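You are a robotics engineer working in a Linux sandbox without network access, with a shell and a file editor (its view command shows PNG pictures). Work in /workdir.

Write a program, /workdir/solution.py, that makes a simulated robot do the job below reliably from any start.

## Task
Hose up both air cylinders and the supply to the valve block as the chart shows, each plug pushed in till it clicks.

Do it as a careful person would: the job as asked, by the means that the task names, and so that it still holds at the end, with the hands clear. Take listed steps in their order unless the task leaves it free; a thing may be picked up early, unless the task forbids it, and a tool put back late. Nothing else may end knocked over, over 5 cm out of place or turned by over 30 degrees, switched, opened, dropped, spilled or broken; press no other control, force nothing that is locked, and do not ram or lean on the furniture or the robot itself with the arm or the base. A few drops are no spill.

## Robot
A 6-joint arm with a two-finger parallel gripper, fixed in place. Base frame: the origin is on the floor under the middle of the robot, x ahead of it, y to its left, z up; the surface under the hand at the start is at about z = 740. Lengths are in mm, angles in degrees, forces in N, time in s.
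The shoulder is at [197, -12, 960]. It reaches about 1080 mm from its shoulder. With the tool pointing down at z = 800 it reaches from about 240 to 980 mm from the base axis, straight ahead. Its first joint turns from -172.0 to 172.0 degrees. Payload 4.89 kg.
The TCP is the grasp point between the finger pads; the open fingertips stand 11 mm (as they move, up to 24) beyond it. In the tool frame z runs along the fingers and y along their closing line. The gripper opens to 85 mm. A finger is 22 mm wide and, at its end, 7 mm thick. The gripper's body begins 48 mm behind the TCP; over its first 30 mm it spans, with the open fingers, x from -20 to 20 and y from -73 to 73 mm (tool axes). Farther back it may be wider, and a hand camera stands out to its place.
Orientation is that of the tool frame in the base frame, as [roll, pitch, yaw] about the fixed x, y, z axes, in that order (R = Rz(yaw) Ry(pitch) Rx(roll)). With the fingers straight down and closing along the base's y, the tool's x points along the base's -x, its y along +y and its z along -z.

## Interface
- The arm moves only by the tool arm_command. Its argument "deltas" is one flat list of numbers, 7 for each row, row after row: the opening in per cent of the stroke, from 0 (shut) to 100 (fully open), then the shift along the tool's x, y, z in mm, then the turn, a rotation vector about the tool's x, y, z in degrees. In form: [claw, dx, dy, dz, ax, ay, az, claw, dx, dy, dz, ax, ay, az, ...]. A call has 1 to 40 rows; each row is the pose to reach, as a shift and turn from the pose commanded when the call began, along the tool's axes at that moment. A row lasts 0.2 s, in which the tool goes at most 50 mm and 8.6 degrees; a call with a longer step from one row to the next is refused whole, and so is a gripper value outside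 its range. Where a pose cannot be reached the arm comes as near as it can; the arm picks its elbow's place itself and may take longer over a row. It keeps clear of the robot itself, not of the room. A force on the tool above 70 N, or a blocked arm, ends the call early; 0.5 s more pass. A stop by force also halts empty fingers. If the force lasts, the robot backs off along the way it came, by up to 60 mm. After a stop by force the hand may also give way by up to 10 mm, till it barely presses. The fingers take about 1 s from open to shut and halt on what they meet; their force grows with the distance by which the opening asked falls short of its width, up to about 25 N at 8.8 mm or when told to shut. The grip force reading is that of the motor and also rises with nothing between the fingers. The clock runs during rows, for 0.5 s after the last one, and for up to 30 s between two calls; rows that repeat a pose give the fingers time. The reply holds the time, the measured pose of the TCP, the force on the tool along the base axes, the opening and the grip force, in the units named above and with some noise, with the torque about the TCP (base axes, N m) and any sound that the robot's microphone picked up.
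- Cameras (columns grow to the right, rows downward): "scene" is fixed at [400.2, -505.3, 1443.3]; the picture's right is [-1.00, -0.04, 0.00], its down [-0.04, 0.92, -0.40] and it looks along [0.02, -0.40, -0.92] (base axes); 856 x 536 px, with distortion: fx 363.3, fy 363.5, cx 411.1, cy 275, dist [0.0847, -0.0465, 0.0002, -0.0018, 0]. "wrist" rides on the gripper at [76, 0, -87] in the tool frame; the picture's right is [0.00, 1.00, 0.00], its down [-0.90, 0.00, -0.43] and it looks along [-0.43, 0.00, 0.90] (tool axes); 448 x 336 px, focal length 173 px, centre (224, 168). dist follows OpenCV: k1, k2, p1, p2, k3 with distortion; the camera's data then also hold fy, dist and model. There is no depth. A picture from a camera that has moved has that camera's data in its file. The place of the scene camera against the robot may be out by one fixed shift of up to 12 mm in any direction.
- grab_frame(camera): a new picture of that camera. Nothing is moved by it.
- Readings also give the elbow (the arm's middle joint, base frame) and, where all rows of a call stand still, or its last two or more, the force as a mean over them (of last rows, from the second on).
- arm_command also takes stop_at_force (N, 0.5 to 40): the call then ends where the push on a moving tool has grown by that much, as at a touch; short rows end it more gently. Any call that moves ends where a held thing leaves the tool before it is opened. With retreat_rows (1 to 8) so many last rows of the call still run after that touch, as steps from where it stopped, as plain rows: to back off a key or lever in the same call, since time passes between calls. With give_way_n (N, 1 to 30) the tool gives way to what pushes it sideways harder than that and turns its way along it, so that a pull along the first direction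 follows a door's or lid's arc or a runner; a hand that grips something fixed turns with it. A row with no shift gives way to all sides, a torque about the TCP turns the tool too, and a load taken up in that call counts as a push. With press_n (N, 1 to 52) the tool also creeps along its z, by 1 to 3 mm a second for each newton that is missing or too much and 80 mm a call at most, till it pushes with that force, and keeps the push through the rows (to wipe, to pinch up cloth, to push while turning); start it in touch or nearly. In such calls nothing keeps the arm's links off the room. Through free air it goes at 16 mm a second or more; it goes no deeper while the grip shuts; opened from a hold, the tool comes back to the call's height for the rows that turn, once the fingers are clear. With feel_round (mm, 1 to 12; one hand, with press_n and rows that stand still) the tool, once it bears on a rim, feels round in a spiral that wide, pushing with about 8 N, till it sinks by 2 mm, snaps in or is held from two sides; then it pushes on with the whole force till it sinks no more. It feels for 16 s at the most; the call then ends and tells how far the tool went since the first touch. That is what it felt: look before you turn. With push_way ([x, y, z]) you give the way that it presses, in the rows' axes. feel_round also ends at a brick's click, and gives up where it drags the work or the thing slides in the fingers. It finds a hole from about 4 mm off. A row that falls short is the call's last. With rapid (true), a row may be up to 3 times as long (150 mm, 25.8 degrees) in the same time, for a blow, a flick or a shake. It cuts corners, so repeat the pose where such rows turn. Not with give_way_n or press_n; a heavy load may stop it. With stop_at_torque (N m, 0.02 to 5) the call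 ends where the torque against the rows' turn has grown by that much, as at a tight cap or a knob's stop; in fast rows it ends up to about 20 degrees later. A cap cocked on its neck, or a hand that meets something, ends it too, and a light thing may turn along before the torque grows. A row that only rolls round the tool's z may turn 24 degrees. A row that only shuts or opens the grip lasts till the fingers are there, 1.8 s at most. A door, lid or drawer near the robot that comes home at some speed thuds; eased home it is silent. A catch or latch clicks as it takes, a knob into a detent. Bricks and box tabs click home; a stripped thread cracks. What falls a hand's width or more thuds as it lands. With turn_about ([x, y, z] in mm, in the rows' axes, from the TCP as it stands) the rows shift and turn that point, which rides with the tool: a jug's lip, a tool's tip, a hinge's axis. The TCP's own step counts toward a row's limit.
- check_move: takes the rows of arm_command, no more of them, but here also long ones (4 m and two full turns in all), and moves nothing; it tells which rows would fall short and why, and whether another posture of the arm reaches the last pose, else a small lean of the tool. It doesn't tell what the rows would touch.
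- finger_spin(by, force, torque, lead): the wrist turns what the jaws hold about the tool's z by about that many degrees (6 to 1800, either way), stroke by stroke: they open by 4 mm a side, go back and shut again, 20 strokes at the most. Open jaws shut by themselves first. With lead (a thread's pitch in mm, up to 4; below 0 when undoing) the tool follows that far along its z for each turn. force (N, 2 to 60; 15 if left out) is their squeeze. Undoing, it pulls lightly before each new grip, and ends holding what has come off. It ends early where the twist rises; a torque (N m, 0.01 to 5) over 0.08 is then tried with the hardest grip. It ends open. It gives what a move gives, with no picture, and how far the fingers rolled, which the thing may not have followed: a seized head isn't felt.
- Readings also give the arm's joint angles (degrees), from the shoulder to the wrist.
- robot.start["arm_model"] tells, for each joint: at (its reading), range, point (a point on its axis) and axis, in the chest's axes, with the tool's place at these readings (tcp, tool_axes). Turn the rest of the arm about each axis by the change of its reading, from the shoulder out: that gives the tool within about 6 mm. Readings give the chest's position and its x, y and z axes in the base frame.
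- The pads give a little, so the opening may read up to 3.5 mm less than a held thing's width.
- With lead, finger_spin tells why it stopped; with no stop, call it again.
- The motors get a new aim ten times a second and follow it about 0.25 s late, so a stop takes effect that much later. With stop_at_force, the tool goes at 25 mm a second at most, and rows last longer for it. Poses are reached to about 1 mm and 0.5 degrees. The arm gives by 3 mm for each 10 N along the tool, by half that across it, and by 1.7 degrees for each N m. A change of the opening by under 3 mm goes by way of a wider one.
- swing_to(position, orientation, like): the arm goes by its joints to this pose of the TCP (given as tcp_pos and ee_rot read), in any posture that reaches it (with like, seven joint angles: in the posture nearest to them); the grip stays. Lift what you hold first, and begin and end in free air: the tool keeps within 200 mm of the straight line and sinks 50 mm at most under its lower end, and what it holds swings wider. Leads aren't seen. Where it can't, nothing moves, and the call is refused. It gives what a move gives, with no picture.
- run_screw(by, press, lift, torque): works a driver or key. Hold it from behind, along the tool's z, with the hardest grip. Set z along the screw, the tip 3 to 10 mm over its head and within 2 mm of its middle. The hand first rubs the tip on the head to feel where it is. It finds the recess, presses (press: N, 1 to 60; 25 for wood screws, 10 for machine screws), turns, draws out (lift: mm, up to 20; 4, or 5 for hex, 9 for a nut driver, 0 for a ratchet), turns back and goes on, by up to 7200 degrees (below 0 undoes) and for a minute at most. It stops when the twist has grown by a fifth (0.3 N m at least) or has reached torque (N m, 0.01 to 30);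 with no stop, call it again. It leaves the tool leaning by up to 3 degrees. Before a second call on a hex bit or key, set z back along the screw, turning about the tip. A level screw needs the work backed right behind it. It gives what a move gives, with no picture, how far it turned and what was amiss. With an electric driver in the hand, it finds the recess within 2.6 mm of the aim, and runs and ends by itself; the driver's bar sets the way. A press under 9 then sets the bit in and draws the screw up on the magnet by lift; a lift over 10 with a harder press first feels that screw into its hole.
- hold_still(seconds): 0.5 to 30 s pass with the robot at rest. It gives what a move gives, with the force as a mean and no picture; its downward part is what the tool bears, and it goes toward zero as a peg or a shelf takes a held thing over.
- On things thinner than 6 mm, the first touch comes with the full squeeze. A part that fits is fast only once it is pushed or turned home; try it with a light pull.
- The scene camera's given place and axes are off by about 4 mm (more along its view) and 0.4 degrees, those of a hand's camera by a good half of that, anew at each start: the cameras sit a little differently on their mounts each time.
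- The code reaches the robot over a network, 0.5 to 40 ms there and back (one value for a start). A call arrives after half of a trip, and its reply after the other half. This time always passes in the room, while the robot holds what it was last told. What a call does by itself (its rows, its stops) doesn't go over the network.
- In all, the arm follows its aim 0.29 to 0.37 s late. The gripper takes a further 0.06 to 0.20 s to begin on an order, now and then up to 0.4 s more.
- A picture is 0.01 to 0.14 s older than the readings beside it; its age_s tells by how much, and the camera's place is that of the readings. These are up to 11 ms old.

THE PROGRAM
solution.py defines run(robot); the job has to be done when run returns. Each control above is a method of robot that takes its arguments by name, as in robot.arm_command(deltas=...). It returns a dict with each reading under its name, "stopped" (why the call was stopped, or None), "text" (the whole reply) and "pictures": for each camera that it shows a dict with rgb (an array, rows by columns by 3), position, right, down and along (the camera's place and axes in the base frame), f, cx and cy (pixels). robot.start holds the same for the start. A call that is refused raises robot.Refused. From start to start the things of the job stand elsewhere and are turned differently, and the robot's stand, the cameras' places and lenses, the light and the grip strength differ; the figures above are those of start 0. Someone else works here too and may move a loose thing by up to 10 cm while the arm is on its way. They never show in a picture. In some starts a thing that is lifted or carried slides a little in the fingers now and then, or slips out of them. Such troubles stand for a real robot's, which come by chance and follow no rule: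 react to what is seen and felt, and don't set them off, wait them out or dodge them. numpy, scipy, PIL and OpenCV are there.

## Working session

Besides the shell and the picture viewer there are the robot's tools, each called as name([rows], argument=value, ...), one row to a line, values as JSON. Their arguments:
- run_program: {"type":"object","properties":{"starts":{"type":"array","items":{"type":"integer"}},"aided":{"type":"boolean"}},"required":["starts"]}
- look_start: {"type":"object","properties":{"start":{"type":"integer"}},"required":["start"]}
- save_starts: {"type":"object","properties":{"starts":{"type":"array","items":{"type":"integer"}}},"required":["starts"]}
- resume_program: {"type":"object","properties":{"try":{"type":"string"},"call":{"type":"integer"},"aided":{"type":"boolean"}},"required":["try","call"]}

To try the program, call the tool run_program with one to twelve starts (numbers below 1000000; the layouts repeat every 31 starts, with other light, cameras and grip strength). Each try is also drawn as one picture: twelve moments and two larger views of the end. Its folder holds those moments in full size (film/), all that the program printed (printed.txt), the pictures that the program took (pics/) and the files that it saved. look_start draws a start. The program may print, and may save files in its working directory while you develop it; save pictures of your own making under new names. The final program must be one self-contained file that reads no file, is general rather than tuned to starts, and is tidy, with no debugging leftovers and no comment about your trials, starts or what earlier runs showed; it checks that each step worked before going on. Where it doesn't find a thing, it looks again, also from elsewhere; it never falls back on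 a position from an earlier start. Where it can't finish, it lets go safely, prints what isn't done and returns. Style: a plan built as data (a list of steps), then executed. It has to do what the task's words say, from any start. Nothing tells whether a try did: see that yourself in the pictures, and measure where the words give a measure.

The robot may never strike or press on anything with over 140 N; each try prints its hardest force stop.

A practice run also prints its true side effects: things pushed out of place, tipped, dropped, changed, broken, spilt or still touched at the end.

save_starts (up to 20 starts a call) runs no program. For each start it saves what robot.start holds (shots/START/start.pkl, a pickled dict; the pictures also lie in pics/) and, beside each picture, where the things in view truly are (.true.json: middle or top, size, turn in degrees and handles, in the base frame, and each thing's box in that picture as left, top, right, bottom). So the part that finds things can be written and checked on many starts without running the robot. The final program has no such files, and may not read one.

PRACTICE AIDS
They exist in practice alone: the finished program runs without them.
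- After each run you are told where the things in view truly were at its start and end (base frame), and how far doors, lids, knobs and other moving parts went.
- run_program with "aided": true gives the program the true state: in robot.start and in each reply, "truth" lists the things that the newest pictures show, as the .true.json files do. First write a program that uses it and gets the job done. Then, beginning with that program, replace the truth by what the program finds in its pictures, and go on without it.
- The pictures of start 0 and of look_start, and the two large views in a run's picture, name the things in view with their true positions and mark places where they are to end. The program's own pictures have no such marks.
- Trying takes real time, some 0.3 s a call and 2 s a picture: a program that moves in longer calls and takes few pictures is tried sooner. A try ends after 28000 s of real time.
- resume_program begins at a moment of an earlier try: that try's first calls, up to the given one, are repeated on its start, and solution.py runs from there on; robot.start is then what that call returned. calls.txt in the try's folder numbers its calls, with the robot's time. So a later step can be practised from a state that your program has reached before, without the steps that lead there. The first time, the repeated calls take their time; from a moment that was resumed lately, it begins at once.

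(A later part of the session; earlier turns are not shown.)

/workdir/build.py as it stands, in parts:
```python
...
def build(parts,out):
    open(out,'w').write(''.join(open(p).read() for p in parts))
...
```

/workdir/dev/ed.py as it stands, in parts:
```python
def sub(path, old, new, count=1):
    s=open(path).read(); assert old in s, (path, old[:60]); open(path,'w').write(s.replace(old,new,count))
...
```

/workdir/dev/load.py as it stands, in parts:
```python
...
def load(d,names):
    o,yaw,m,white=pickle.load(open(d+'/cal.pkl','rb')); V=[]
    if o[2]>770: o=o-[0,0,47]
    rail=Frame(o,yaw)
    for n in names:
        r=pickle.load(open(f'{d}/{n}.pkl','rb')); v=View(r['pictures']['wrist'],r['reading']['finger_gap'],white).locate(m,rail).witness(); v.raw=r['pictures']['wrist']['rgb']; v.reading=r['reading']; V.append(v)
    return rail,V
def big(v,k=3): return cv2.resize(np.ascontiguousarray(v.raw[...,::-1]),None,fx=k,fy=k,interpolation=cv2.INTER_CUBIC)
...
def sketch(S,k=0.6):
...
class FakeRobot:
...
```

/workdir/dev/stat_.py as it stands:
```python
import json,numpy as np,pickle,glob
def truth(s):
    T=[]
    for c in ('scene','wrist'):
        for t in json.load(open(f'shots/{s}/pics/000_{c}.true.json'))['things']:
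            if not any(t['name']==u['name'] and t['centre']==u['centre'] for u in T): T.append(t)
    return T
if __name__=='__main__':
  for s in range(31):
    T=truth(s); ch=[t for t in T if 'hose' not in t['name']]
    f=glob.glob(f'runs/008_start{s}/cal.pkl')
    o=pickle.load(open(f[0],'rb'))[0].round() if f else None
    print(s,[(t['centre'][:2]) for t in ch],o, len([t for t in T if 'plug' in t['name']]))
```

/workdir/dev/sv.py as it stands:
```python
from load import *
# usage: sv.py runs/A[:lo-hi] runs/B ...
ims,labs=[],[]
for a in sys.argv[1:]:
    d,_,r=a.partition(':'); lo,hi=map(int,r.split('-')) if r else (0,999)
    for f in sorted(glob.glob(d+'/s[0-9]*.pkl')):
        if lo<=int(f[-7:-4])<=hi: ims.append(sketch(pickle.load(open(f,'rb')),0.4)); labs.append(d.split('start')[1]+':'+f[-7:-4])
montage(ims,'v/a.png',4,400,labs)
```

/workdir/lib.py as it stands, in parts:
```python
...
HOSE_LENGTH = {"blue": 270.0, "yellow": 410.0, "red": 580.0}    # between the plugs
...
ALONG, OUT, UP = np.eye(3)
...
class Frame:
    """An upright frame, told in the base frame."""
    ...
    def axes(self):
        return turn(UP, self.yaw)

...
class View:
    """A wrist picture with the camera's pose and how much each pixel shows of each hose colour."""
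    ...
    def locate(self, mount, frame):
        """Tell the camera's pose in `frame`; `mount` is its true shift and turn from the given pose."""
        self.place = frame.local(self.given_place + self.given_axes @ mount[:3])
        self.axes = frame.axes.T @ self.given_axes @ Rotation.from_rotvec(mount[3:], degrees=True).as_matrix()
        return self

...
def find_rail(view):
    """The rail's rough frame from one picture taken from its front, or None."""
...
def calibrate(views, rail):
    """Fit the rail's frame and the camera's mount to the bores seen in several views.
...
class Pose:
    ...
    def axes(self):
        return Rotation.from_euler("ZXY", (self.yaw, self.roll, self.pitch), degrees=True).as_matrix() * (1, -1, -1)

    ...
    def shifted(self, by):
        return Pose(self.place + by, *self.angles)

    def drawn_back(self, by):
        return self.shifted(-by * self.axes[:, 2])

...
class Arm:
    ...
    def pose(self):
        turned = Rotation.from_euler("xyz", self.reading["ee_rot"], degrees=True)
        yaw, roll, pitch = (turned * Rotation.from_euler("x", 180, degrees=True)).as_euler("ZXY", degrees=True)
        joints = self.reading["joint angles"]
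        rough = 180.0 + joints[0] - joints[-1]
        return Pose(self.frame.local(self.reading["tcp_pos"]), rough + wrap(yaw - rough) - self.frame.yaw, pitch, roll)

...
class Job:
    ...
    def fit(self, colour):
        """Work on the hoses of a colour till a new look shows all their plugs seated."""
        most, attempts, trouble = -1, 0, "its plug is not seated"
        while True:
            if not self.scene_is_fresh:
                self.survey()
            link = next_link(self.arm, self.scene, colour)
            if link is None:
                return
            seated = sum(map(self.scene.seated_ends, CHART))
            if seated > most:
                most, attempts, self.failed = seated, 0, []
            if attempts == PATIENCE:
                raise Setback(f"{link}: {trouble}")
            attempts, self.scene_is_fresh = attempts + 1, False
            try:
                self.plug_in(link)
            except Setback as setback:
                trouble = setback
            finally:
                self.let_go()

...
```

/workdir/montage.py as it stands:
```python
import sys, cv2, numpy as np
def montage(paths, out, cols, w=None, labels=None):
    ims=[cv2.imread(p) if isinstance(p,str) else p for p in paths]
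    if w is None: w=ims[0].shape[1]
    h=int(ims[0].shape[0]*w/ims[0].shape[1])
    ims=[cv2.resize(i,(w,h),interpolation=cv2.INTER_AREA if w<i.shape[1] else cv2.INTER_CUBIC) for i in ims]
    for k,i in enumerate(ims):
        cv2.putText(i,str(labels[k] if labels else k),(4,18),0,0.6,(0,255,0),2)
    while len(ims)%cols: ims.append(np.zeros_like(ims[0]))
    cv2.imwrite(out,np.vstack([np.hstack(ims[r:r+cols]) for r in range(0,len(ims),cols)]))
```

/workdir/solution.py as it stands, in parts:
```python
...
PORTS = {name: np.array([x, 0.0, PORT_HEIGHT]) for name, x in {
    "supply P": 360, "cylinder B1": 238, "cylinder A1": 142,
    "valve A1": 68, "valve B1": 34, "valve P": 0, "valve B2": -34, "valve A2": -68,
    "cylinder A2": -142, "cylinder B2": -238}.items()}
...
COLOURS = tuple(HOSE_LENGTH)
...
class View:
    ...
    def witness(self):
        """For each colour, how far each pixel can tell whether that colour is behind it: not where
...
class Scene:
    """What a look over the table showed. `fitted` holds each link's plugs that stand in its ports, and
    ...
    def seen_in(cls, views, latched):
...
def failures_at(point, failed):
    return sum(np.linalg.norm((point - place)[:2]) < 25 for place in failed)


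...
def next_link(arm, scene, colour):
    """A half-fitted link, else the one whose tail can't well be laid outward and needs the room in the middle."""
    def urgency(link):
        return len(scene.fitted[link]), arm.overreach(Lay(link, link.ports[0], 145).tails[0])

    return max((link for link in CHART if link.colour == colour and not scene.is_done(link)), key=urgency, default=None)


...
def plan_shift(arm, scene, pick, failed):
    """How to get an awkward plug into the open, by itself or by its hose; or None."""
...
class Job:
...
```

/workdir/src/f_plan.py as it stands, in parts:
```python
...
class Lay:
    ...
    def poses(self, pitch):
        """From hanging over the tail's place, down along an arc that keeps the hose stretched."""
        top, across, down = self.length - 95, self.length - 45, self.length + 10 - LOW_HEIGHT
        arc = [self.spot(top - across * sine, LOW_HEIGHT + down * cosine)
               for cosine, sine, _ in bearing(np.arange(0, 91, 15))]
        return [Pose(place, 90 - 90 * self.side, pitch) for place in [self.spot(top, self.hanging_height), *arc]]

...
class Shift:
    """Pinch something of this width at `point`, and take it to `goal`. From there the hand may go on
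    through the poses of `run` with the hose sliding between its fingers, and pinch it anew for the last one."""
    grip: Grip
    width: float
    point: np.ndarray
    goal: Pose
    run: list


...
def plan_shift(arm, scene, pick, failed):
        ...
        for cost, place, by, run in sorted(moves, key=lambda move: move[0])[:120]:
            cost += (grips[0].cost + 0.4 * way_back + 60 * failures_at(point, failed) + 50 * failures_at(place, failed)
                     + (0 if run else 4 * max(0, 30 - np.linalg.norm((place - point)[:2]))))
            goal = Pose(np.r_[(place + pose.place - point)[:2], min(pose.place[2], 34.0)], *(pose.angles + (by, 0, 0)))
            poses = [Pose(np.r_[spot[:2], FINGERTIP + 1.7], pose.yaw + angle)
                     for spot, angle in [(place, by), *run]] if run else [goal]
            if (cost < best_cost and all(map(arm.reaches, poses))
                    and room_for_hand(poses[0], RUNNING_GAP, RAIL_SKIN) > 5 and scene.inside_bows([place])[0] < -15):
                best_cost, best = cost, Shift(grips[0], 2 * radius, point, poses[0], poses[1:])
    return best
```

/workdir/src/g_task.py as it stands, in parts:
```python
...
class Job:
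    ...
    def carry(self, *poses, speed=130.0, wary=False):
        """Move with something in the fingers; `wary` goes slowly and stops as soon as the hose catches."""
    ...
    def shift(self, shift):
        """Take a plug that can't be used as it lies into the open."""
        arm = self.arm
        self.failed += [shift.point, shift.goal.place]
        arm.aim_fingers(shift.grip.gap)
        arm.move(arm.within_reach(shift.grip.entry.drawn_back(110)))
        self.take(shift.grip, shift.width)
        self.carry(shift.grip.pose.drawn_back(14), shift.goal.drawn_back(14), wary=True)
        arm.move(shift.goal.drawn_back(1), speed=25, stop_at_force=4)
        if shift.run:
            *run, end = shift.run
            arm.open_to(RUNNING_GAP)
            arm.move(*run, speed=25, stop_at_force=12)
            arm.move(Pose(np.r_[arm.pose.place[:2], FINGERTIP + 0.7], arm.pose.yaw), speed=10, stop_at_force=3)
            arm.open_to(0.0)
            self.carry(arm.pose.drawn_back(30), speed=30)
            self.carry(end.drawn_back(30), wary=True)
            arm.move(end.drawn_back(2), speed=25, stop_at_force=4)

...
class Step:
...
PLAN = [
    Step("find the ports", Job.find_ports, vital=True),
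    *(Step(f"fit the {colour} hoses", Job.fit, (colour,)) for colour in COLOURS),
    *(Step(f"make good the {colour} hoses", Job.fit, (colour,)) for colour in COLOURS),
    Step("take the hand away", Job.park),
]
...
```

```bash
cd /workdir && cat > dev/plain.py <<'E'
"""Rebuild views of a plain run from its pics/ folder."""
from load import *
import os
def pics(d):
    return [f[:-4] for f in sorted(glob.glob(f'runs/{d}/pics/*_wrist.png'),key=lambda f:int(os.path.basename(f).split('_')[0]))][1:]
def pic(f):
    p=json.load(open(f+'.json')); p['rgb']=cv2.imread(f+'.png')[...,::-1]; return p
def calls(d):
    return [(int(l.split()[0]),float(l.split()[1])) for l in open(f'runs/{d}/calls.txt') if 'grab_frame' in l]
def setup(d):
    F=pics(d); v=View(pic(F[0]),85.0); rough=find_rail(v)
    rail,mount,mis=calibrate([View(pic(f),85.0,v.white).locate(np.zeros(6),rough) for f in F[1:8]],rough)
    return F,rail,mount,v.white
def vw(f,rail,mount,white,gap=85.0):
    p=pic(f); v=View(p,gap,white).locate(mount,rail); v.raw=p['rgb']; return v
E
export PYTHONPATH=$PYTHONPATH:/workdir/dev:/workdir; python3 - <<'E'
from plain import *
d='024_start201'; F,rail,mount,white=setup(d); C=calls(d); print(len(F),len(C),rail,mount)
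ims=[]
for f,(c,t) in zip(F,C):
    if 377<c<=476 or 495<c<525:
        v=vw(f,rail,mount,white,15); print(c,t,v.place,v.axes[:,2]*100)
        if c<=476:
            im=big(v,2)[150:560,220:680].copy(); cv2.putText(im,str(c),(5,22),0,0.7,(0,255,0),2); ims.append(im)
cv2.imwrite('v/a.png',np.vstack([np.hstack(ims[i:i+4]) for i in range(0,12,4)]))
E
```

```text
190 190 Frame(origin=array([ 599.4, -527.3,  739.9]), yaw=np.float64(0.007871767702676495)) [-0.4 -0.1  1.5  0.1 -0.1 -0.1]
378 684.6 [-240.3  194.7  214.6] [-41.9  10.6 -90.2]
380 686.5 [-274.9   46.9  213.6] [-41.9  10.8 -90.1]
382 688.1 [-243.4  118.7  178.3] [-41.6   9.9 -90.4]
397 746.3 [-35.6 146.8 176.1] [ -0.2 -43.1 -90.3]
403 758.1 [-35.5 116.7 150.2] [ -0.3 -43.  -90.3]
408 766.0 [-34.4 113.  153.2] [ -0.6 -37.9 -92.5]
417 779.9 [-34.3 119.5 152.4] [ -0.  -42.9 -90.3]
425 792.3 [-35.7 106.6 155.4] [ -0.7 -33.4 -94.3]
435 807.0 [-33.4 117.5 149.5] [ -0.2 -42.7 -90.4]
445 821.6 [-36.3 116.9 149. ] [ -0.2 -42.6 -90.5]
461 843.0 [-33.8 116.6 152.3] [ -0.5 -42.5 -90.5]
474 860.5 [-34.7 100.1 160.1] [ -0.1 -28.4 -95.9]
497 906.8 [-45.2  67.7 214.7] [ 42.8  -3.  -90.3]
499 908.7 [-38.  217.5 216.2] [ 43.   -2.6 -90.3]
501 910.2 [-53.8 143.7 173.6] [ 42.9  -2.3 -90.3]
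512 948.0 [-34.6 147.1 176.6] [ -0.1 -42.7 -90.4]
```

View /workdir/v/a.png

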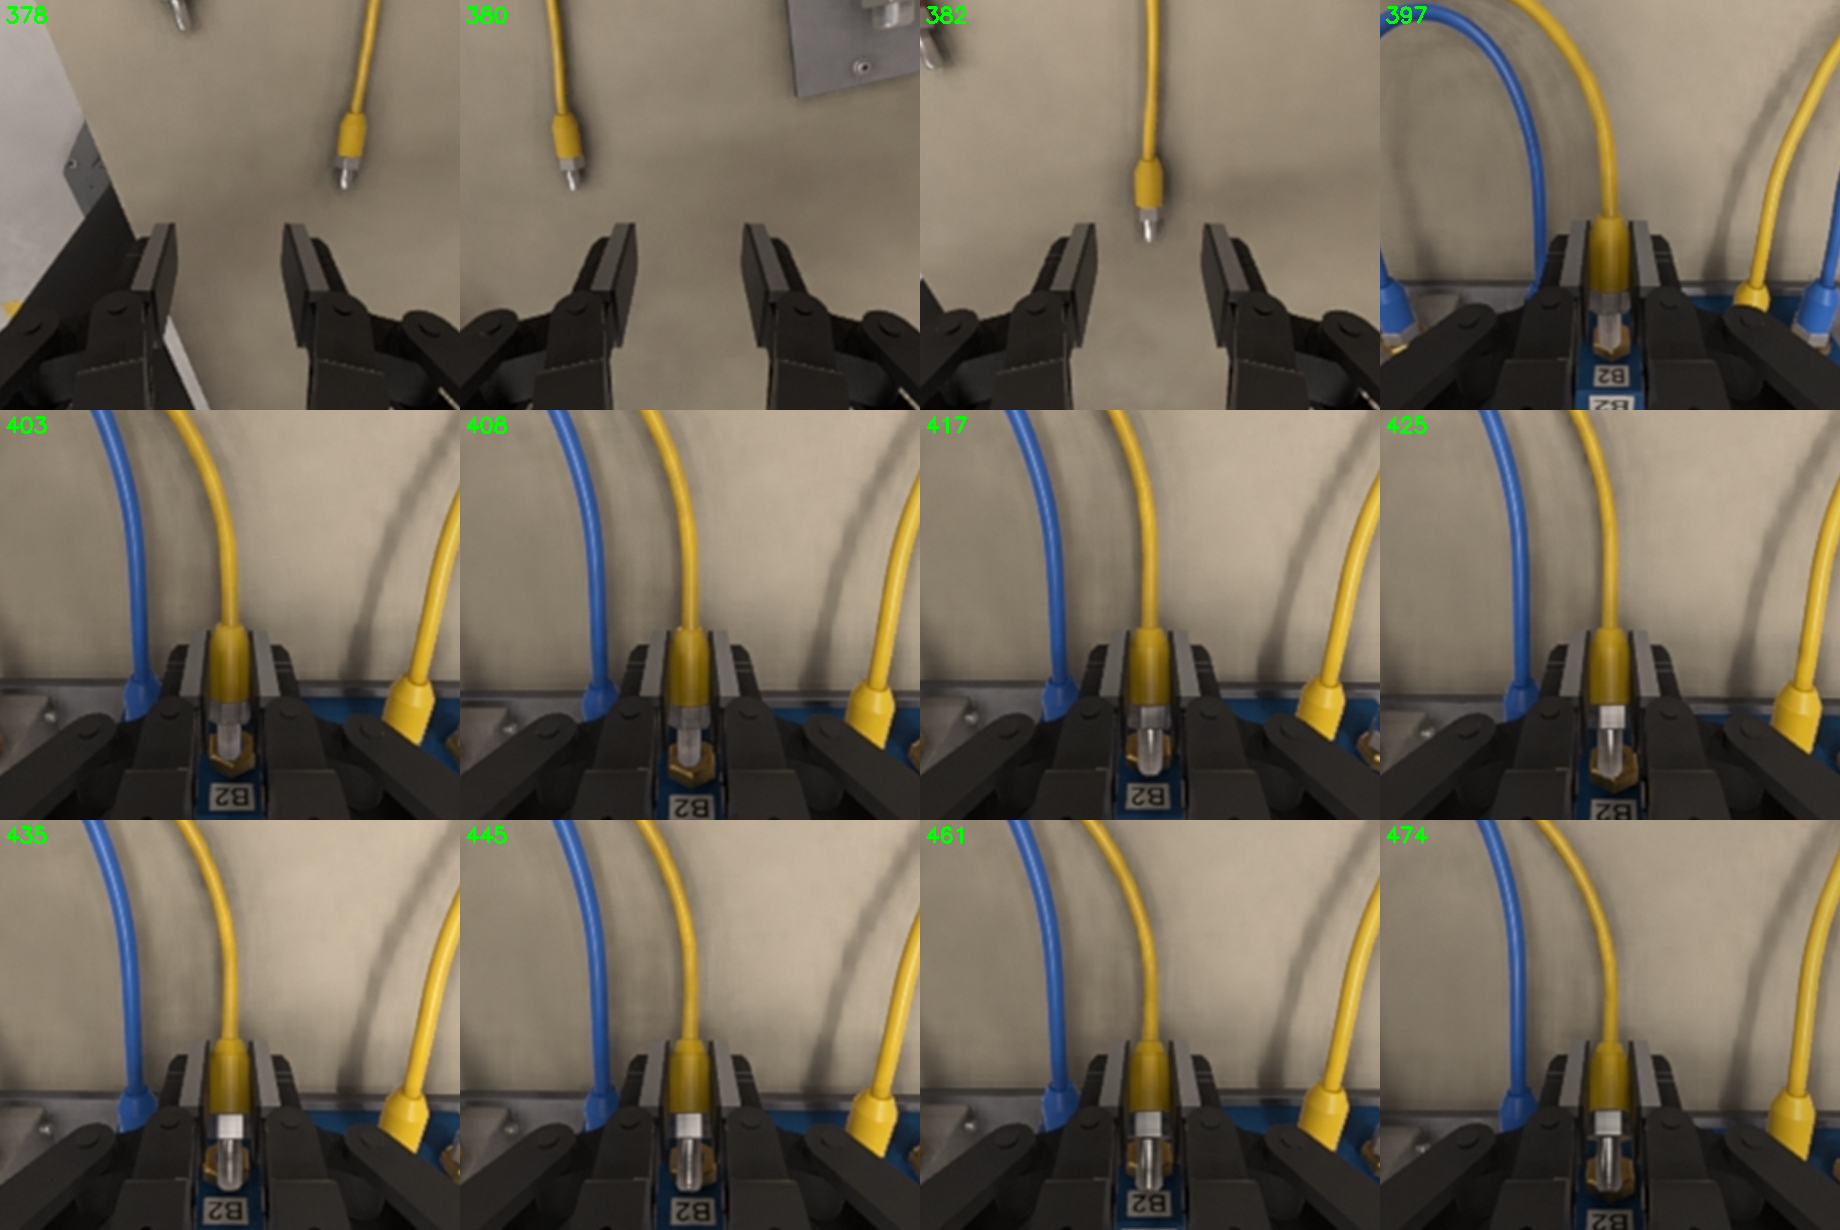

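```bash
cd /workdir; cp -r src src_024; cp solution.py solution_024.py; cat >> dev/plain.py <<'E'
def surveys(d):
    """(index of first picture, call of last picture) of each survey"""
    import re
    L=[l.split() for l in open(f'runs/{d}/calls.txt')]
    s=''.join('g' if l[3]=='grab_frame' else 'a' for l in L)
    return [(s[:16+m.start()].count('g'),16+m.end()) for m in re.finditer(r'g(?:a{1,2}g){8}',s[16:])]
def scene_of(F,i,rail,mount,white,k):
    job=Job(FakeRobot(k)); job.arm.frame,job.mount,job.white=rail,mount,white
    job.scene=Scene.seen_in([vw(f,rail,mount,white).witness() for f in F[i:i+9]],set(PORTS))
    return job
def sk(sc,k=0.6):
    return sketch(dict(hoses=[(h.ends[0].colour,h.path) for h in sc.hoses],plugs=[(p.colour,p.middle,p.yaw,p.rise,p.score) for p in sc.plugs]),k)
E
export PYTHONPATH=$PYTHONPATH:/workdir/dev:/workdir; python3 - <<'E'
from plain import *
d='024_start195'; F,rail,mount,white=setup(d); S=surveys(d); ims=[]; failed=[]; keep=[]
for n in range(8,20):
    i,c=S[n]; job=scene_of(F,i,rail,mount,white,9); sc=job.scene; keep.append(sc)
    link=next(filter(None,(next_link(job.arm,sc,c) for c in COLOURS)))
    if n==9: failed=[]
    pick=(pick_second_end if sc.fitted[link] else pick_first_end)(job.arm,sc,link,failed)
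    im=sk(sc,0.62); f=lambda p:tuple(np.int32((np.asarray(p)[:2]+(480,110))*0.62).tolist())
    sh=None
    if pick:
        stub=failures_at(pick.plug.middle,failed)%3==2; failed.append(pick.plug.middle)
        if stub or not pick.grip: sh=plan_shift(job.arm,sc,pick,failed)
        if sh: failed+=[sh.point,sh.goal.place]; cv2.arrowedLine(im,f(sh.point),f(sh.goal.place),(0,255,0),2)
    print(n,c,{k[0]:round(float(m),1) for k,m in sc.margins.items()},pick and fmt(pick.plug),pick and fmt(pick.grip),sh and fmt(sh)[:150])
    cv2.putText(im,str(n),(5,22),0,0.7,(0,255,0),2); ims.append(im)
cv2.imwrite('v/a.png',np.vstack([np.hstack(ims[i:i+3]) for i in range(0,12,3)]))
E
```

```text
8 335 {'b': 11.6, 'y': 9.9, 'r': 10.7} Plug(yellow [-270.3  170.3    7.3] y2 r0.4 s0.97) Grip(Pose[-258.3  170.6   24.7][1.8 0.  0. ] gap 39 cost 0 shove 0) None
9 382 {'b': 11.4, 'y': 8.8, 'r': 10.5} Plug(yellow [118.7 192.6   7.7] y178 r0.8 s0.75) None Shift(Grip(Pose[ -9.7 189.2  24.7][2. 0. 0.] gap 12 cost 17 shove 0) w6 to Pose[-44.4 230.1  24.7][10.  0.  0.] run [])
10 405 {'b': 11.4, 'y': 8.6, 'r': 10.1} Plug(yellow [118.7 192.6   7.7] y177 r1.6 s0.75) None Shift(Grip(Pose[-39.4 185.9  24.7][188.   0.   0.] gap 12 cost 19 shove 0) w6 to Pose[-73.9 224.7  24.7][190.   0.   0.] run [])
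11 433 {'b': 11.8, 'y': 8.1, 'r': 10.3} Plug(yellow [ 96.2 198.    7.3] y169 r2.3 s0.67) None Shift(Grip(Pose[-163.9  175.4   24.7][214.   0.   0.] gap 18 cost 0 shove 0) w6 to Pose[-144.3  161.6   24.7][200.   0.   0.] run [])
12 460 {'b': 11.4, 'y': 8.6, 'r': 9.8} Plug(yellow [115.9 193.8   7.8] y174 r-1.7 s0.72) None Shift(Grip(Pose[-89.3 182.   24.7][193.   0.   0.] gap 12 cost 10 shove 0) w6 to Pose[-107.2  202.3   24.7][195.   0.   0.] run [])
13 487 {'b': 11.6, 'y': 10.4, 'r': 9.6} Plug(yellow [ 86.1 195.6   7.5] y165 r4.3 s0.91) None Shift(Grip(Pose[-188.7  160.5   35.8][230.   0.   0.] gap 30 cost 0 shove 0) w6 to Pose[-171.8  149.8   34. ][211.6   0.    0. ] run [])
14 515 {'b': 11.5, 'y': 8.3, 'r': 10.0} Plug(yellow [111.  197.2   6.9] y159 r0.7 s0.70) None Shift(Grip(Pose[-118.   178.4   31.5][22.  0.  0.] gap 12 cost 11 shove 0) w6 to Pose[-116.1  172.3   31.5][20.  0.  0.] run [])
15 543 {'b': 11.4, 'y': 7.2, 'r': 10.0} Plug(yellow [103.1 198.9   7.5] y166 r-3.0 s0.58) None Shift(Grip(Pose[-154.4  172.6   31.5][209.   0.   0.] gap 18 cost 0 shove 0) w6 to Pose[-144.3  161.9   31.5][200.   0.   0.] run [])
16 571 {'b': 11.7, 'y': 7.6, 'r': 9.8} Plug(yellow [114.1 196.3   7.3] y176 r-2.4 s0.61) None Shift(Grip(Pose[-91.4 182.6  24.7][199.   0.   0.] gap 12 cost 40 shove 0) w6 to Pose[-107.2  202.6   24.7][195.   0.   0.] run [])
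17 597 {'b': 11.8, 'y': 8.9, 'r': 10.2} Plug(yellow [ 95.6 199.1   7.6] y164 r1.0 s0.76) None Shift(Grip(Pose[ 85.1 180.3  27. ][164.1 -20.    0. ] gap 20 cost 148 shove 21) w15 to Pose[ 74.8 229.5  27. ][190. -20.   0.] run [])
18 626 {'b': 11.3, 'y': 10.7, 'r': 10.1} Plug(yellow [104.1 250.2   7.6] y194 r0.5 s0.94) Grip(Pose[ 92.5 247.2  24.7][194.5   0.    0. ] gap 39 cost 0 shove 0) None
19 670 {'b': 11.8, 'y': 11.4, 'r': 9.8} Plug(yellow [253.4 163.1   7.5] y162 r1.7 s0.95) Grip(Pose[242.  166.9  24.7][161.7   0.    0. ] gap 39 cost 0 shove 0) None
```

View /workdir/v/a.png

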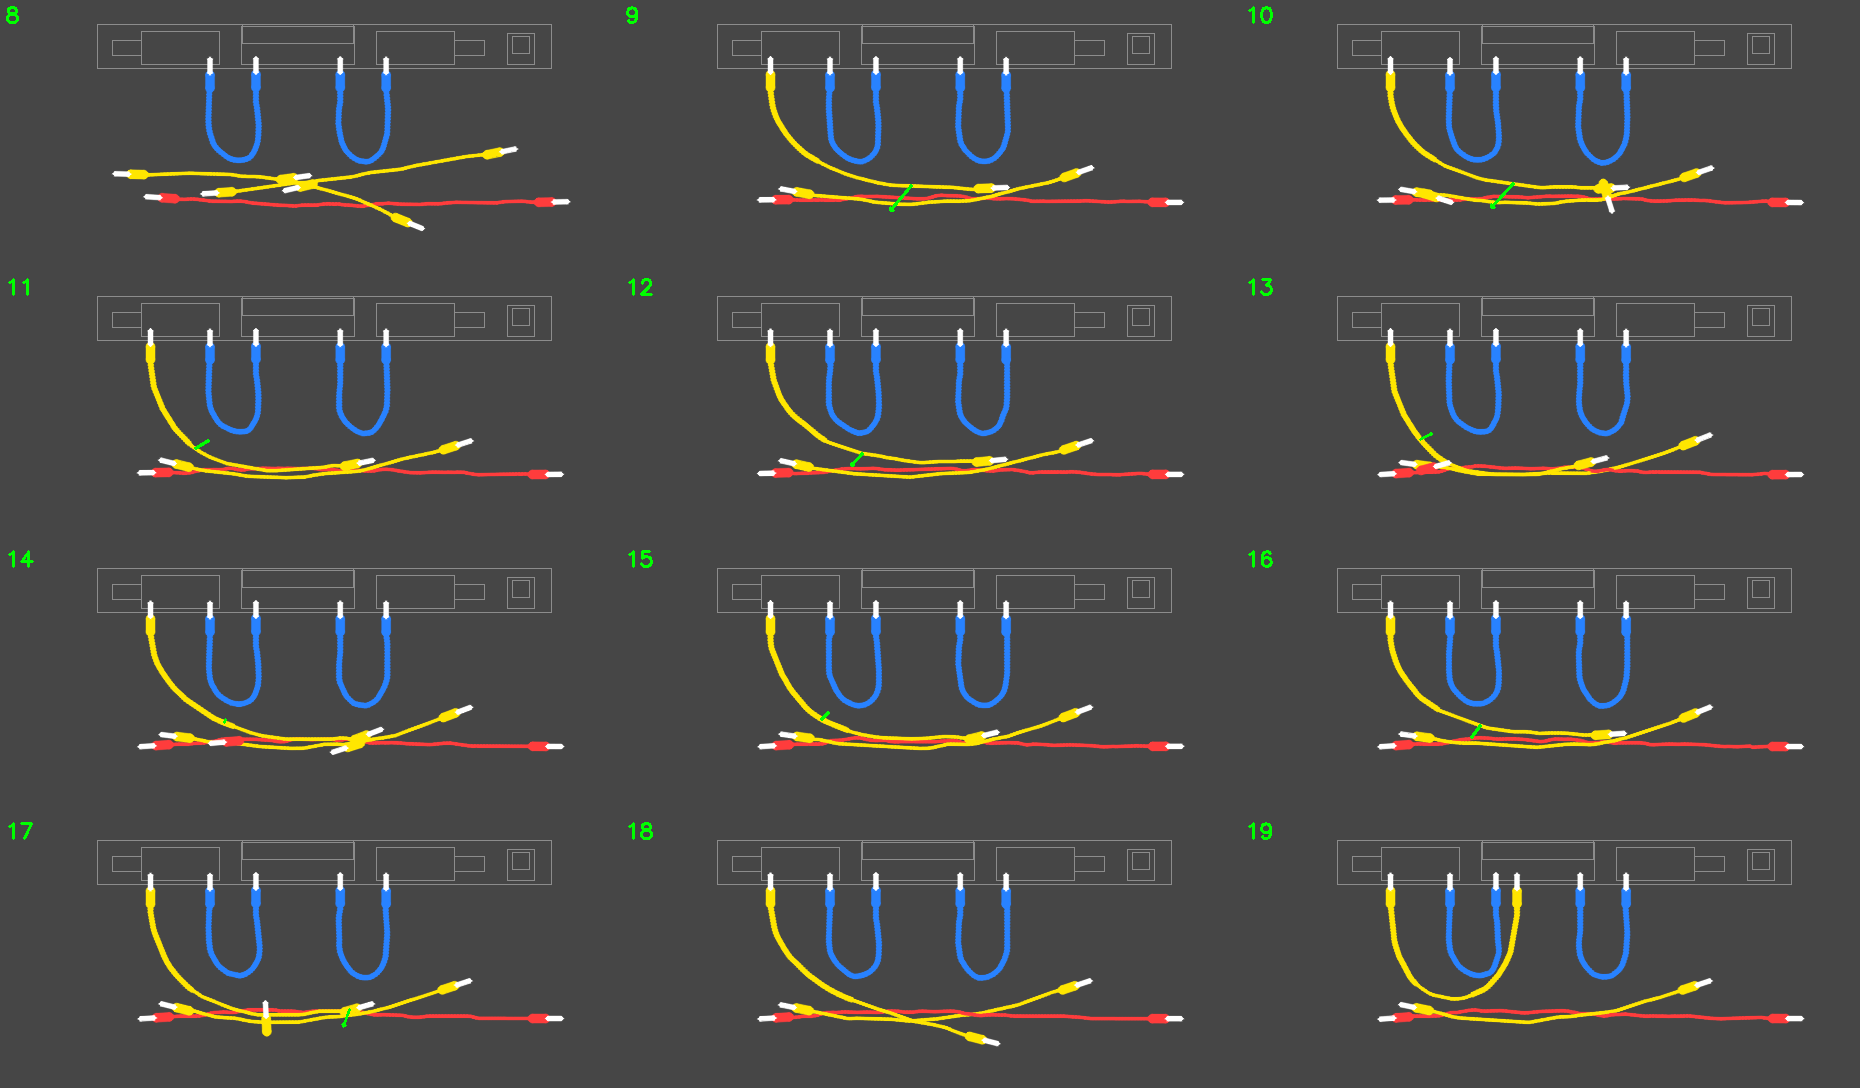

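```bash
cd /workdir && export PYTHONPATH=$PYTHONPATH:/workdir/dev:/workdir; python3 - <<'E'
from ed import sub
f,g='src/f_plan.py','src/g_task.py'
sub(f,'''    """Pinch something of this width at `point`, and take it to `goal`. From there the hand may go on
    through the poses of `run` with the hose sliding between its fingers, and pinch it anew for the last one."""
    grip: Grip
    width: float
    point: np.ndarray
''','''    """Pinch something of this width at `point` and take it to `goal`, higher by `lift` so that a drooping plug
    clears its neighbours. From there the hand may go on through the poses of `run` with the hose sliding
    between its fingers, and pinch it anew for the last one."""
    grip: Grip
    width: float
    point: np.ndarray
    lift: float
''')
sub(f,'''                best_cost, best = cost, Shift(grips[0], 2 * radius, point, poses[0], poses[1:])
''','''                lift = 0.0 if on_plug or threaded or run else 0.5 * min(way_back, 150)
                best_cost, best = cost, Shift(grips[0], 2 * radius, point, lift, poses[0], poses[1:])
''')
sub(g,'''        self.carry(shift.grip.pose.drawn_back(14), shift.goal.drawn_back(14), wary=True)
''','''        lifted = [pose.drawn_back(14).shifted(shift.lift * UP) for pose in (shift.grip.pose, shift.goal)]
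        self.carry(*lifted, wary=True)
''')
E
python3 build.py; cat > dev/res2.py <<'E'
# usage: res2.py RUN:surveyIndex ... ; resume build from plain or debug runs; stops once one more plug is in
from plain import *
T={}
for a in sys.argv[1:]:
    d,n=a.split(':'); F,rail,mount,white=setup(d); i,c=surveys(d)[int(n)]
    c0=calls(d)[i][0]-2; t=[float(l.split()[1]) for l in open(f'runs/{d}/calls.txt')][c0-1]
    T[t]=(rail.origin.tolist(),float(rail.yaw),mount.tolist(),np.asarray(white).tolist()); print(d,'call',c0,t)
open('dev/dbg_res.py','w').write(open('dev/dbg.py').read()+'''
RESUME=%r
def preset(job):
    job.latched=set(PORTS)
    o,y,m,w=RESUME[min(RESUME,key=lambda t:abs(t-job.robot.start['clock']))]
    job.arm.frame,job.mount,job.white=Frame(np.array(o),y),np.array(m),np.array(w,np.float32)
PLAN[0]=Step('preset',preset)
_ph=Job.push_home
def ph(self,*a):
    _ph(self,*a); raise RuntimeError('enough')
Job.push_home=ph
_run2=_run
def _run(robot):
    try: _run2(robot)
    except RuntimeError as e: print(e)
'''%T)
os.system('python3 build.py dev/dbg_res.py')
E
python3 dev/res2.py 024_start195:9 024_start195:1 024_start212:1 024_start186:1 024_start209:1 023_start178:1
```

```text
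024_start195 call 364 681.7
024_start195 call 68 145.4
024_start212 call 71 132.1
024_start186 call 64 137.2
024_start209 call 64 123.0
023_start178 call 63 117.1
```

resume_program(try="024_start195", call=364)

```text
start 195: the program ran to its end; ended at 1005 s after 181 calls; force stops 0; side effects: none; picture: runs/025_start195/film.png
truly, at the start (base frame, mm): red air hose middle [545.0, -310.0, 743.0]; red hose plug middle [859.0, -311.0, 747.0], turned 3.0 degrees; red hose plug middle [230.0, -319.0, 747.0], turned 8.0 degrees; yellow air hose middle [547.0, -351.0, 746.0]; yellow hose plug middle [773.0, -393.0, 748.0], turned -102.0 degrees; yellow hose plug middle [319.0, -323.0, 747.0], turned 89.0 degrees; yellow air hose middle [407.0, -339.0, 745.0]; yellow hose plug middle [627.0, -280.0, 748.0], turned -70.0 degrees; yellow hose plug middle [178.0, -356.0, 747.0], turned 92.0 degrees; blue air hose middle [681.0, -433.0, 744.0]; blue hose plug middle [836.0, -393.0, 747.0], turned 22.0 degrees; blue hose plug middle [525.0, -470.0, 747.0], turned 16.0 degrees; blue air hose middle [175.0, -511.0, 744.0]; blue hose plug middle [328.0, -465.0, 747.0], turned 16.0 degrees; blue hose plug middle [21.0, -558.0, 747.0], turned 17.0 degrees
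truly, at the end (base frame, mm): red air hose middle [535.0, -317.0, 743.0]; red hose plug middle [221.0, -308.0, 748.0], turned 75.0 degrees; yellow air hose middle [482.0, -321.0, 747.0]; yellow hose plug middle [254.0, -325.0, 748.0], turned -87.0 degrees; yellow air hose middle [310.0, -404.0, 769.0]; yellow hose plug middle [416.0, -517.0, 787.0], turned 180.0 degrees; yellow hose plug middle [212.0, -518.0, 787.0], turned 180.0 degrees; blue air hose middle [555.0, -429.0, 780.0]; blue hose plug middle [592.0, -517.0, 787.0], turned -147.0 degrees; blue hose plug middle [518.0, -517.0, 787.0], turned -178.0 degrees; blue air hose middle [348.0, -429.0, 779.0]; blue hose plug middle [308.0, -517.0, 787.0], turned -158.0 degrees; blue hose plug middle [382.0, -518.0, 787.0], turned 1.0 degrees; hose chart middle [554.0, -753.0, 873.0], turned 179.0 degrees
enough
wall 411 cpu 61 pics 61 ['shift', 'shift', 'shift', 'y:something is in the fing', 'shift', 'y:the hose is caught']
```

resume_program(try="024_start212", call=71)

```text
start 212: the program ran to its end; ended at 290 s after 102 calls; force stops 0; side effects: none; picture: runs/026_start212/film.png
truly, at the start (base frame, mm): red air hose middle [701.0, -303.0, 743.0]; red hose plug middle [1013.0, -266.0, 747.0], turned 9.0 degrees; red hose plug middle [388.0, -340.0, 747.0], turned 9.0 degrees; yellow air hose middle [621.0, -428.0, 746.0]; yellow hose plug middle [844.0, -372.0, 747.0], turned 16.0 degrees; yellow hose plug middle [395.0, -470.0, 747.0], turned 5.0 degrees; yellow air hose middle [610.0, -434.0, 744.0]; yellow hose plug middle [837.0, -471.0, 747.0], turned 0.0 degrees; yellow hose plug middle [385.0, -385.0, 747.0], turned -7.0 degrees; blue air hose middle [746.0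, -430.0, 746.0]; blue hose plug middle [904.0, -407.0, 747.0], turned 7.0 degrees; blue hose plug middle [588.0, -457.0, 748.0], turned -169.0 degrees; blue air hose middle [398.0, -487.0, 744.0]; blue hose plug middle [558.0, -485.0, 747.0], turned 0.0 degrees; blue hose plug middle [238.0, -489.0, 747.0], turned 1.0 degrees
truly, at the end (base frame, mm): red air hose middle [701.0, -303.0, 743.0]; red hose plug middle [1014.0, -266.0, 747.0], turned 9.0 degrees; red hose plug middle [388.0, -340.0, 747.0], turned 8.0 degrees; yellow air hose middle [621.0, -428.0, 746.0]; yellow hose plug middle [844.0, -372.0, 747.0], turned 15.0 degrees; yellow hose plug middle [395.0, -470.0, 747.0], turned 5.0 degrees; yellow air hose middle [610.0, -433.0, 744.0]; yellow hose plug middle [837.0, -471.0, 748.0], turned -68.0 degrees; yellow hose plug middle [386.0, -385.0, 748.0], turned 60.0 degrees; blue air hose middle [705.0, -430.0, 777.0]; blue hose plug middle [742.0, -518.0, 787.0], turned -158.0 degrees; blue hose plug middle [668.0, -517.0, 786.0], turned 172.0 degrees; blue air hose middle [398.0, -487.0, 744.0]; blue hose plug middle [558.0, -485.0, 747.0], turned 0.0 degrees; blue hose plug middle [238.0, -489.0, 747.0], turned 1.0 degrees; hose chart middle [514.0, -802.0, 873.0], turned 167.0 degrees
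enough
wall 202 cpu 27 pics 34 ['shift', 'b:something is in the fing']
```

resume_program(try="023_start178", call=63)

```text
start 178: the program ran to its end; ended at 281 s after 99 calls; force stops 0; side effects: none; picture: runs/027_start178/film.png
truly, at the start (base frame, mm): red air hose middle [466.0, -280.0, 743.0]; red hose plug middle [781.0, -284.0, 747.0], turned 1.0 degrees; red hose plug middle [151.0, -275.0, 747.0], turned 1.0 degrees; yellow air hose middle [657.0, -334.0, 744.0]; yellow hose plug middle [887.0, -344.0, 747.0], turned 1.0 degrees; yellow hose plug middle [427.0, -324.0, 747.0], turned 0.0 degrees; yellow air hose middle [348.0, -466.0, 749.0]; yellow hose plug middle [478.0, -645.0, 748.0], turned 26.0 degrees; yellow hose plug middle [154.0, -357.0, 747.0], turned -108.0 degrees; blue air hose middle [726.0, -373.0, 744.0]; blue hose plug middle [886.0, -383.0, 747.0], turned -4.0 degrees; blue hose plug middle [567.0, -356.0, 747.0], turned -11.0 degrees; blue air hose middle [436.0, -471.0, 744.0]; blue hose plug middle [596.0, -472.0, 747.0], turned -2.0 degrees; blue hose plug middle [276.0, -471.0, 747.0], turned -3.0 degrees
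truly, at the end (base frame, mm): red air hose middle [468.0, -275.0, 743.0]; red hose plug middle [781.0, -249.0, 747.0], turned 17.0 degrees; red hose plug middle [153.0, -275.0, 748.0], turned 57.0 degrees; yellow air hose middle [657.0, -334.0, 744.0]; yellow hose plug middle [887.0, -344.0, 748.0], turned -35.0 degrees; yellow hose plug middle [427.0, -324.0, 747.0], turned -1.0 degrees; yellow air hose middle [364.0, -440.0, 747.0]; yellow hose plug middle [466.0, -630.0, 749.0], turned 15.0 degrees; yellow hose plug middle [174.0, -339.0, 748.0], turned -100.0 degrees; blue air hose middle [726.0, -373.0, 744.0]; blue hose plug middle [886.0, -383.0, 748.0], turned 51.0 degrees; blue hose plug middle [567.0, -356.0, 747.0], turned -11.0 degrees; blue air hose middle [658.0, -430.0, 780.0]; blue hose plug middle [692.0, -518.0, 787.0], turned 165.0 degrees; blue hose plug middle [618.0, -518.0, 787.0], turned 17.0 degrees; hose chart middle [533.0, -762.0, 873.0], turned -176.0 degrees
enough
wall 169 cpu 28 pics 31 ['shift', 'shift']
```

```bash
cd /workdir && export PYTHONPATH=$PYTHONPATH:/workdir/dev:/workdir; grep -E "^(=|!)|stop_at_force': 7" runs/025_start195/log.txt | cut -c1-230; python3 dev/sv.py runs/025_start195 runs/026_start212 runs/027_start178
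```

```text
= pick_second_end Pick(Plug(yellow [118.9 192.5   7.8] y177 r-0.6 s0.86) valve B2 None lane None)
= plan_shift Shift(Grip(Pose[-85.9 179.   24.7][196.   0.   0.] gap 18 cost 0 shove 0) w6 to Pose[-107.2  202.1   24.7][195.   0.   0.] run [])
    #24 t726 Pose[-107.1  200.4  112.9][195.2   0.1  -0. ] F [-0.6 -0.7 -0.3] gap 4.4   {'stop_at_force': 7}
= pick_second_end Pick(Plug(yellow [ 94.7 198.8   7.4] y166 r-0.0 s0.75) valve B2 None lane None)
= plan_shift Shift(Grip(Pose[-150.1  182.3   24.7][205.   0.   0.] gap 14 cost 6 shove 0) w6 to Pose[-130.2  166.9   24.7][200.   0.   0.] run [])
    #52 t781 Pose[-131.1  167.3  113. ][200.   -0.3   0.2] F [-1.9 -2.5 -1.7] gap 4.4   {'stop_at_force': 7}
= pick_second_end Pick(Plug(yellow [116.5 193.7   7.6] y177 r-1.4 s0.69) valve B2 None lane None)
= plan_shift Shift(Grip(Pose[-45.5 188.3  24.7][188.   0.   0.] gap 12 cost 41 shove 0) w6 to Pose[-73.9 224.7  24.7][190.   0.   0.] run [])
    #79 t834 Pose[-73.9 225.5 114. ][189.9   0.    0.2] F [ 0.2 -0.1  0.5] gap 5.6   {'stop_at_force': 7}
= pick_second_end Pick(Plug(yellow [ 82.9 199.1  11.1] y166 r7.4 s0.88) valve B2 Grip(Pose[ 68.  188.3  31.5][166.5   0.    0. ] gap 23 cost 73 shove 14) lane None)
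! take something is in the fingers' way pics 40-39
! plug_in something is in the fingers' way pics 37-39
= pick_second_end Pick(Plug(yellow [ 83.7 194.9   7.7] y168 r4.4 s0.94) valve B2 Grip(Pose[ 67.5 177.   24.9][167.5   0.    0. ] gap 23 cost 59 shove 21) lane None)
= plan_shift Shift(Grip(Pose[-186.1  175.7   32.6][224.5   0.    0. ] gap 12 cost 35 shove 0) w6 to Pose[-158.4  156.9   32.6][205.   0.   0.] run [])
    #135 t928 Pose[-186.9  174.7   98.6][224.3  -0.1   0. ] F [-1.3 -5.4 -2.2] gap 4.8 stopped in row 16: the force on the tool changed by as much as was asked; the commanded pose now lies on the row's line, as far along as the to
! shift the hose is caught pics 49-48
! plug_in the hose is caught pics 49-48
= pick_second_end Pick(Plug(yellow [ 73.6 194.6   8.2] y167 r5.1 s0.93) valve B2 Grip(Pose[ 57.3 176.8  25.5][167.2   0.    0. ] gap 23 cost 54 shove 21) lane None)
    #168 t984 Pose[-33.1 109.  109.5][90.1  0.3 -0.1] F [ 0.1 -0.8  0.1] gap 14.9   {'stop_at_force': 7}
```

View /workdir/v/a.png

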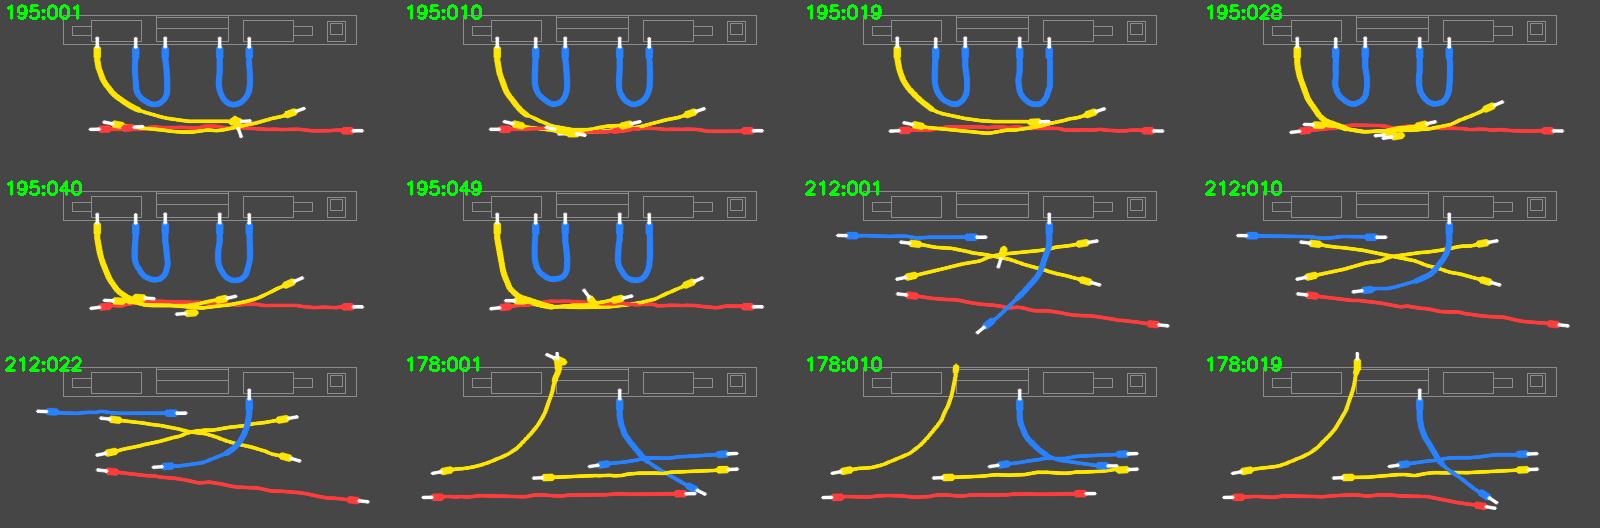

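```bash
cd /workdir && export PYTHONPATH=$PYTHONPATH:/workdir/dev:/workdir; python3 - <<'E'
from ed import sub
f,g='src/f_plan.py','src/g_task.py'
sub(f,'''                lift = 0.0 if on_plug or threaded or run else 0.5 * min(way_back, 150)
''','''                slack = min(way_back, HOSE_LENGTH[plug.colour] - way_back - 40)
                lift = 0.0 if on_plug or threaded or run else 0.5 * np.clip(slack, 0, 150)
''')
sub(g,'''        self.carry(*lifted, wary=True)
''','''        self.way_back = [shift.grip.pose.drawn_back(3)] if shift.lift else []
        self.carry(*lifted, wary=True)
        self.way_back = []
''')
sub(g,'''                trouble = setback
''','''                trouble = setback
                print(f"Setback with {link}: {trouble}.")
''')
E
python3 build.py; cmp solution.py lib.py && python3 -c "import lib" && awk 'length>120' solution.py | wc -l; diff solution_024.py solution.py
```

```text
0
1072,1073c1072,1074
<     """Pinch something of this width at `point`, and take it to `goal`. From there the hand may go on
<     through the poses of `run` with the hose sliding between its fingers, and pinch it anew for the last one."""
---
>     """Pinch something of this width at `point` and take it to `goal`, higher by `lift` so that a drooping plug
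>     clears its neighbours. From there the hand may go on through the poses of `run` with the hose sliding
>     between its fingers, and pinch it anew for the last one."""
1076a1078
>     lift: float
1145c1147,1149
<                 best_cost, best = cost, Shift(grips[0], 2 * radius, point, poses[0], poses[1:])
---
>                 slack = min(way_back, HOSE_LENGTH[plug.colour] - way_back - 40)
>                 lift = 0.0 if on_plug or threaded or run else 0.5 * np.clip(slack, 0, 150)
>                 best_cost, best = cost, Shift(grips[0], 2 * radius, point, lift, poses[0], poses[1:])
1291c1295,1298
<         self.carry(shift.grip.pose.drawn_back(14), shift.goal.drawn_back(14), wary=True)
---
>         lifted = [pose.drawn_back(14).shifted(shift.lift * UP) for pose in (shift.grip.pose, shift.goal)]
>         self.way_back = [shift.grip.pose.drawn_back(3)] if shift.lift else []
>         self.carry(*lifted, wary=True)
>         self.way_back = []
1440a1448
>                 print(f"Setback with {link}: {trouble}.")
```

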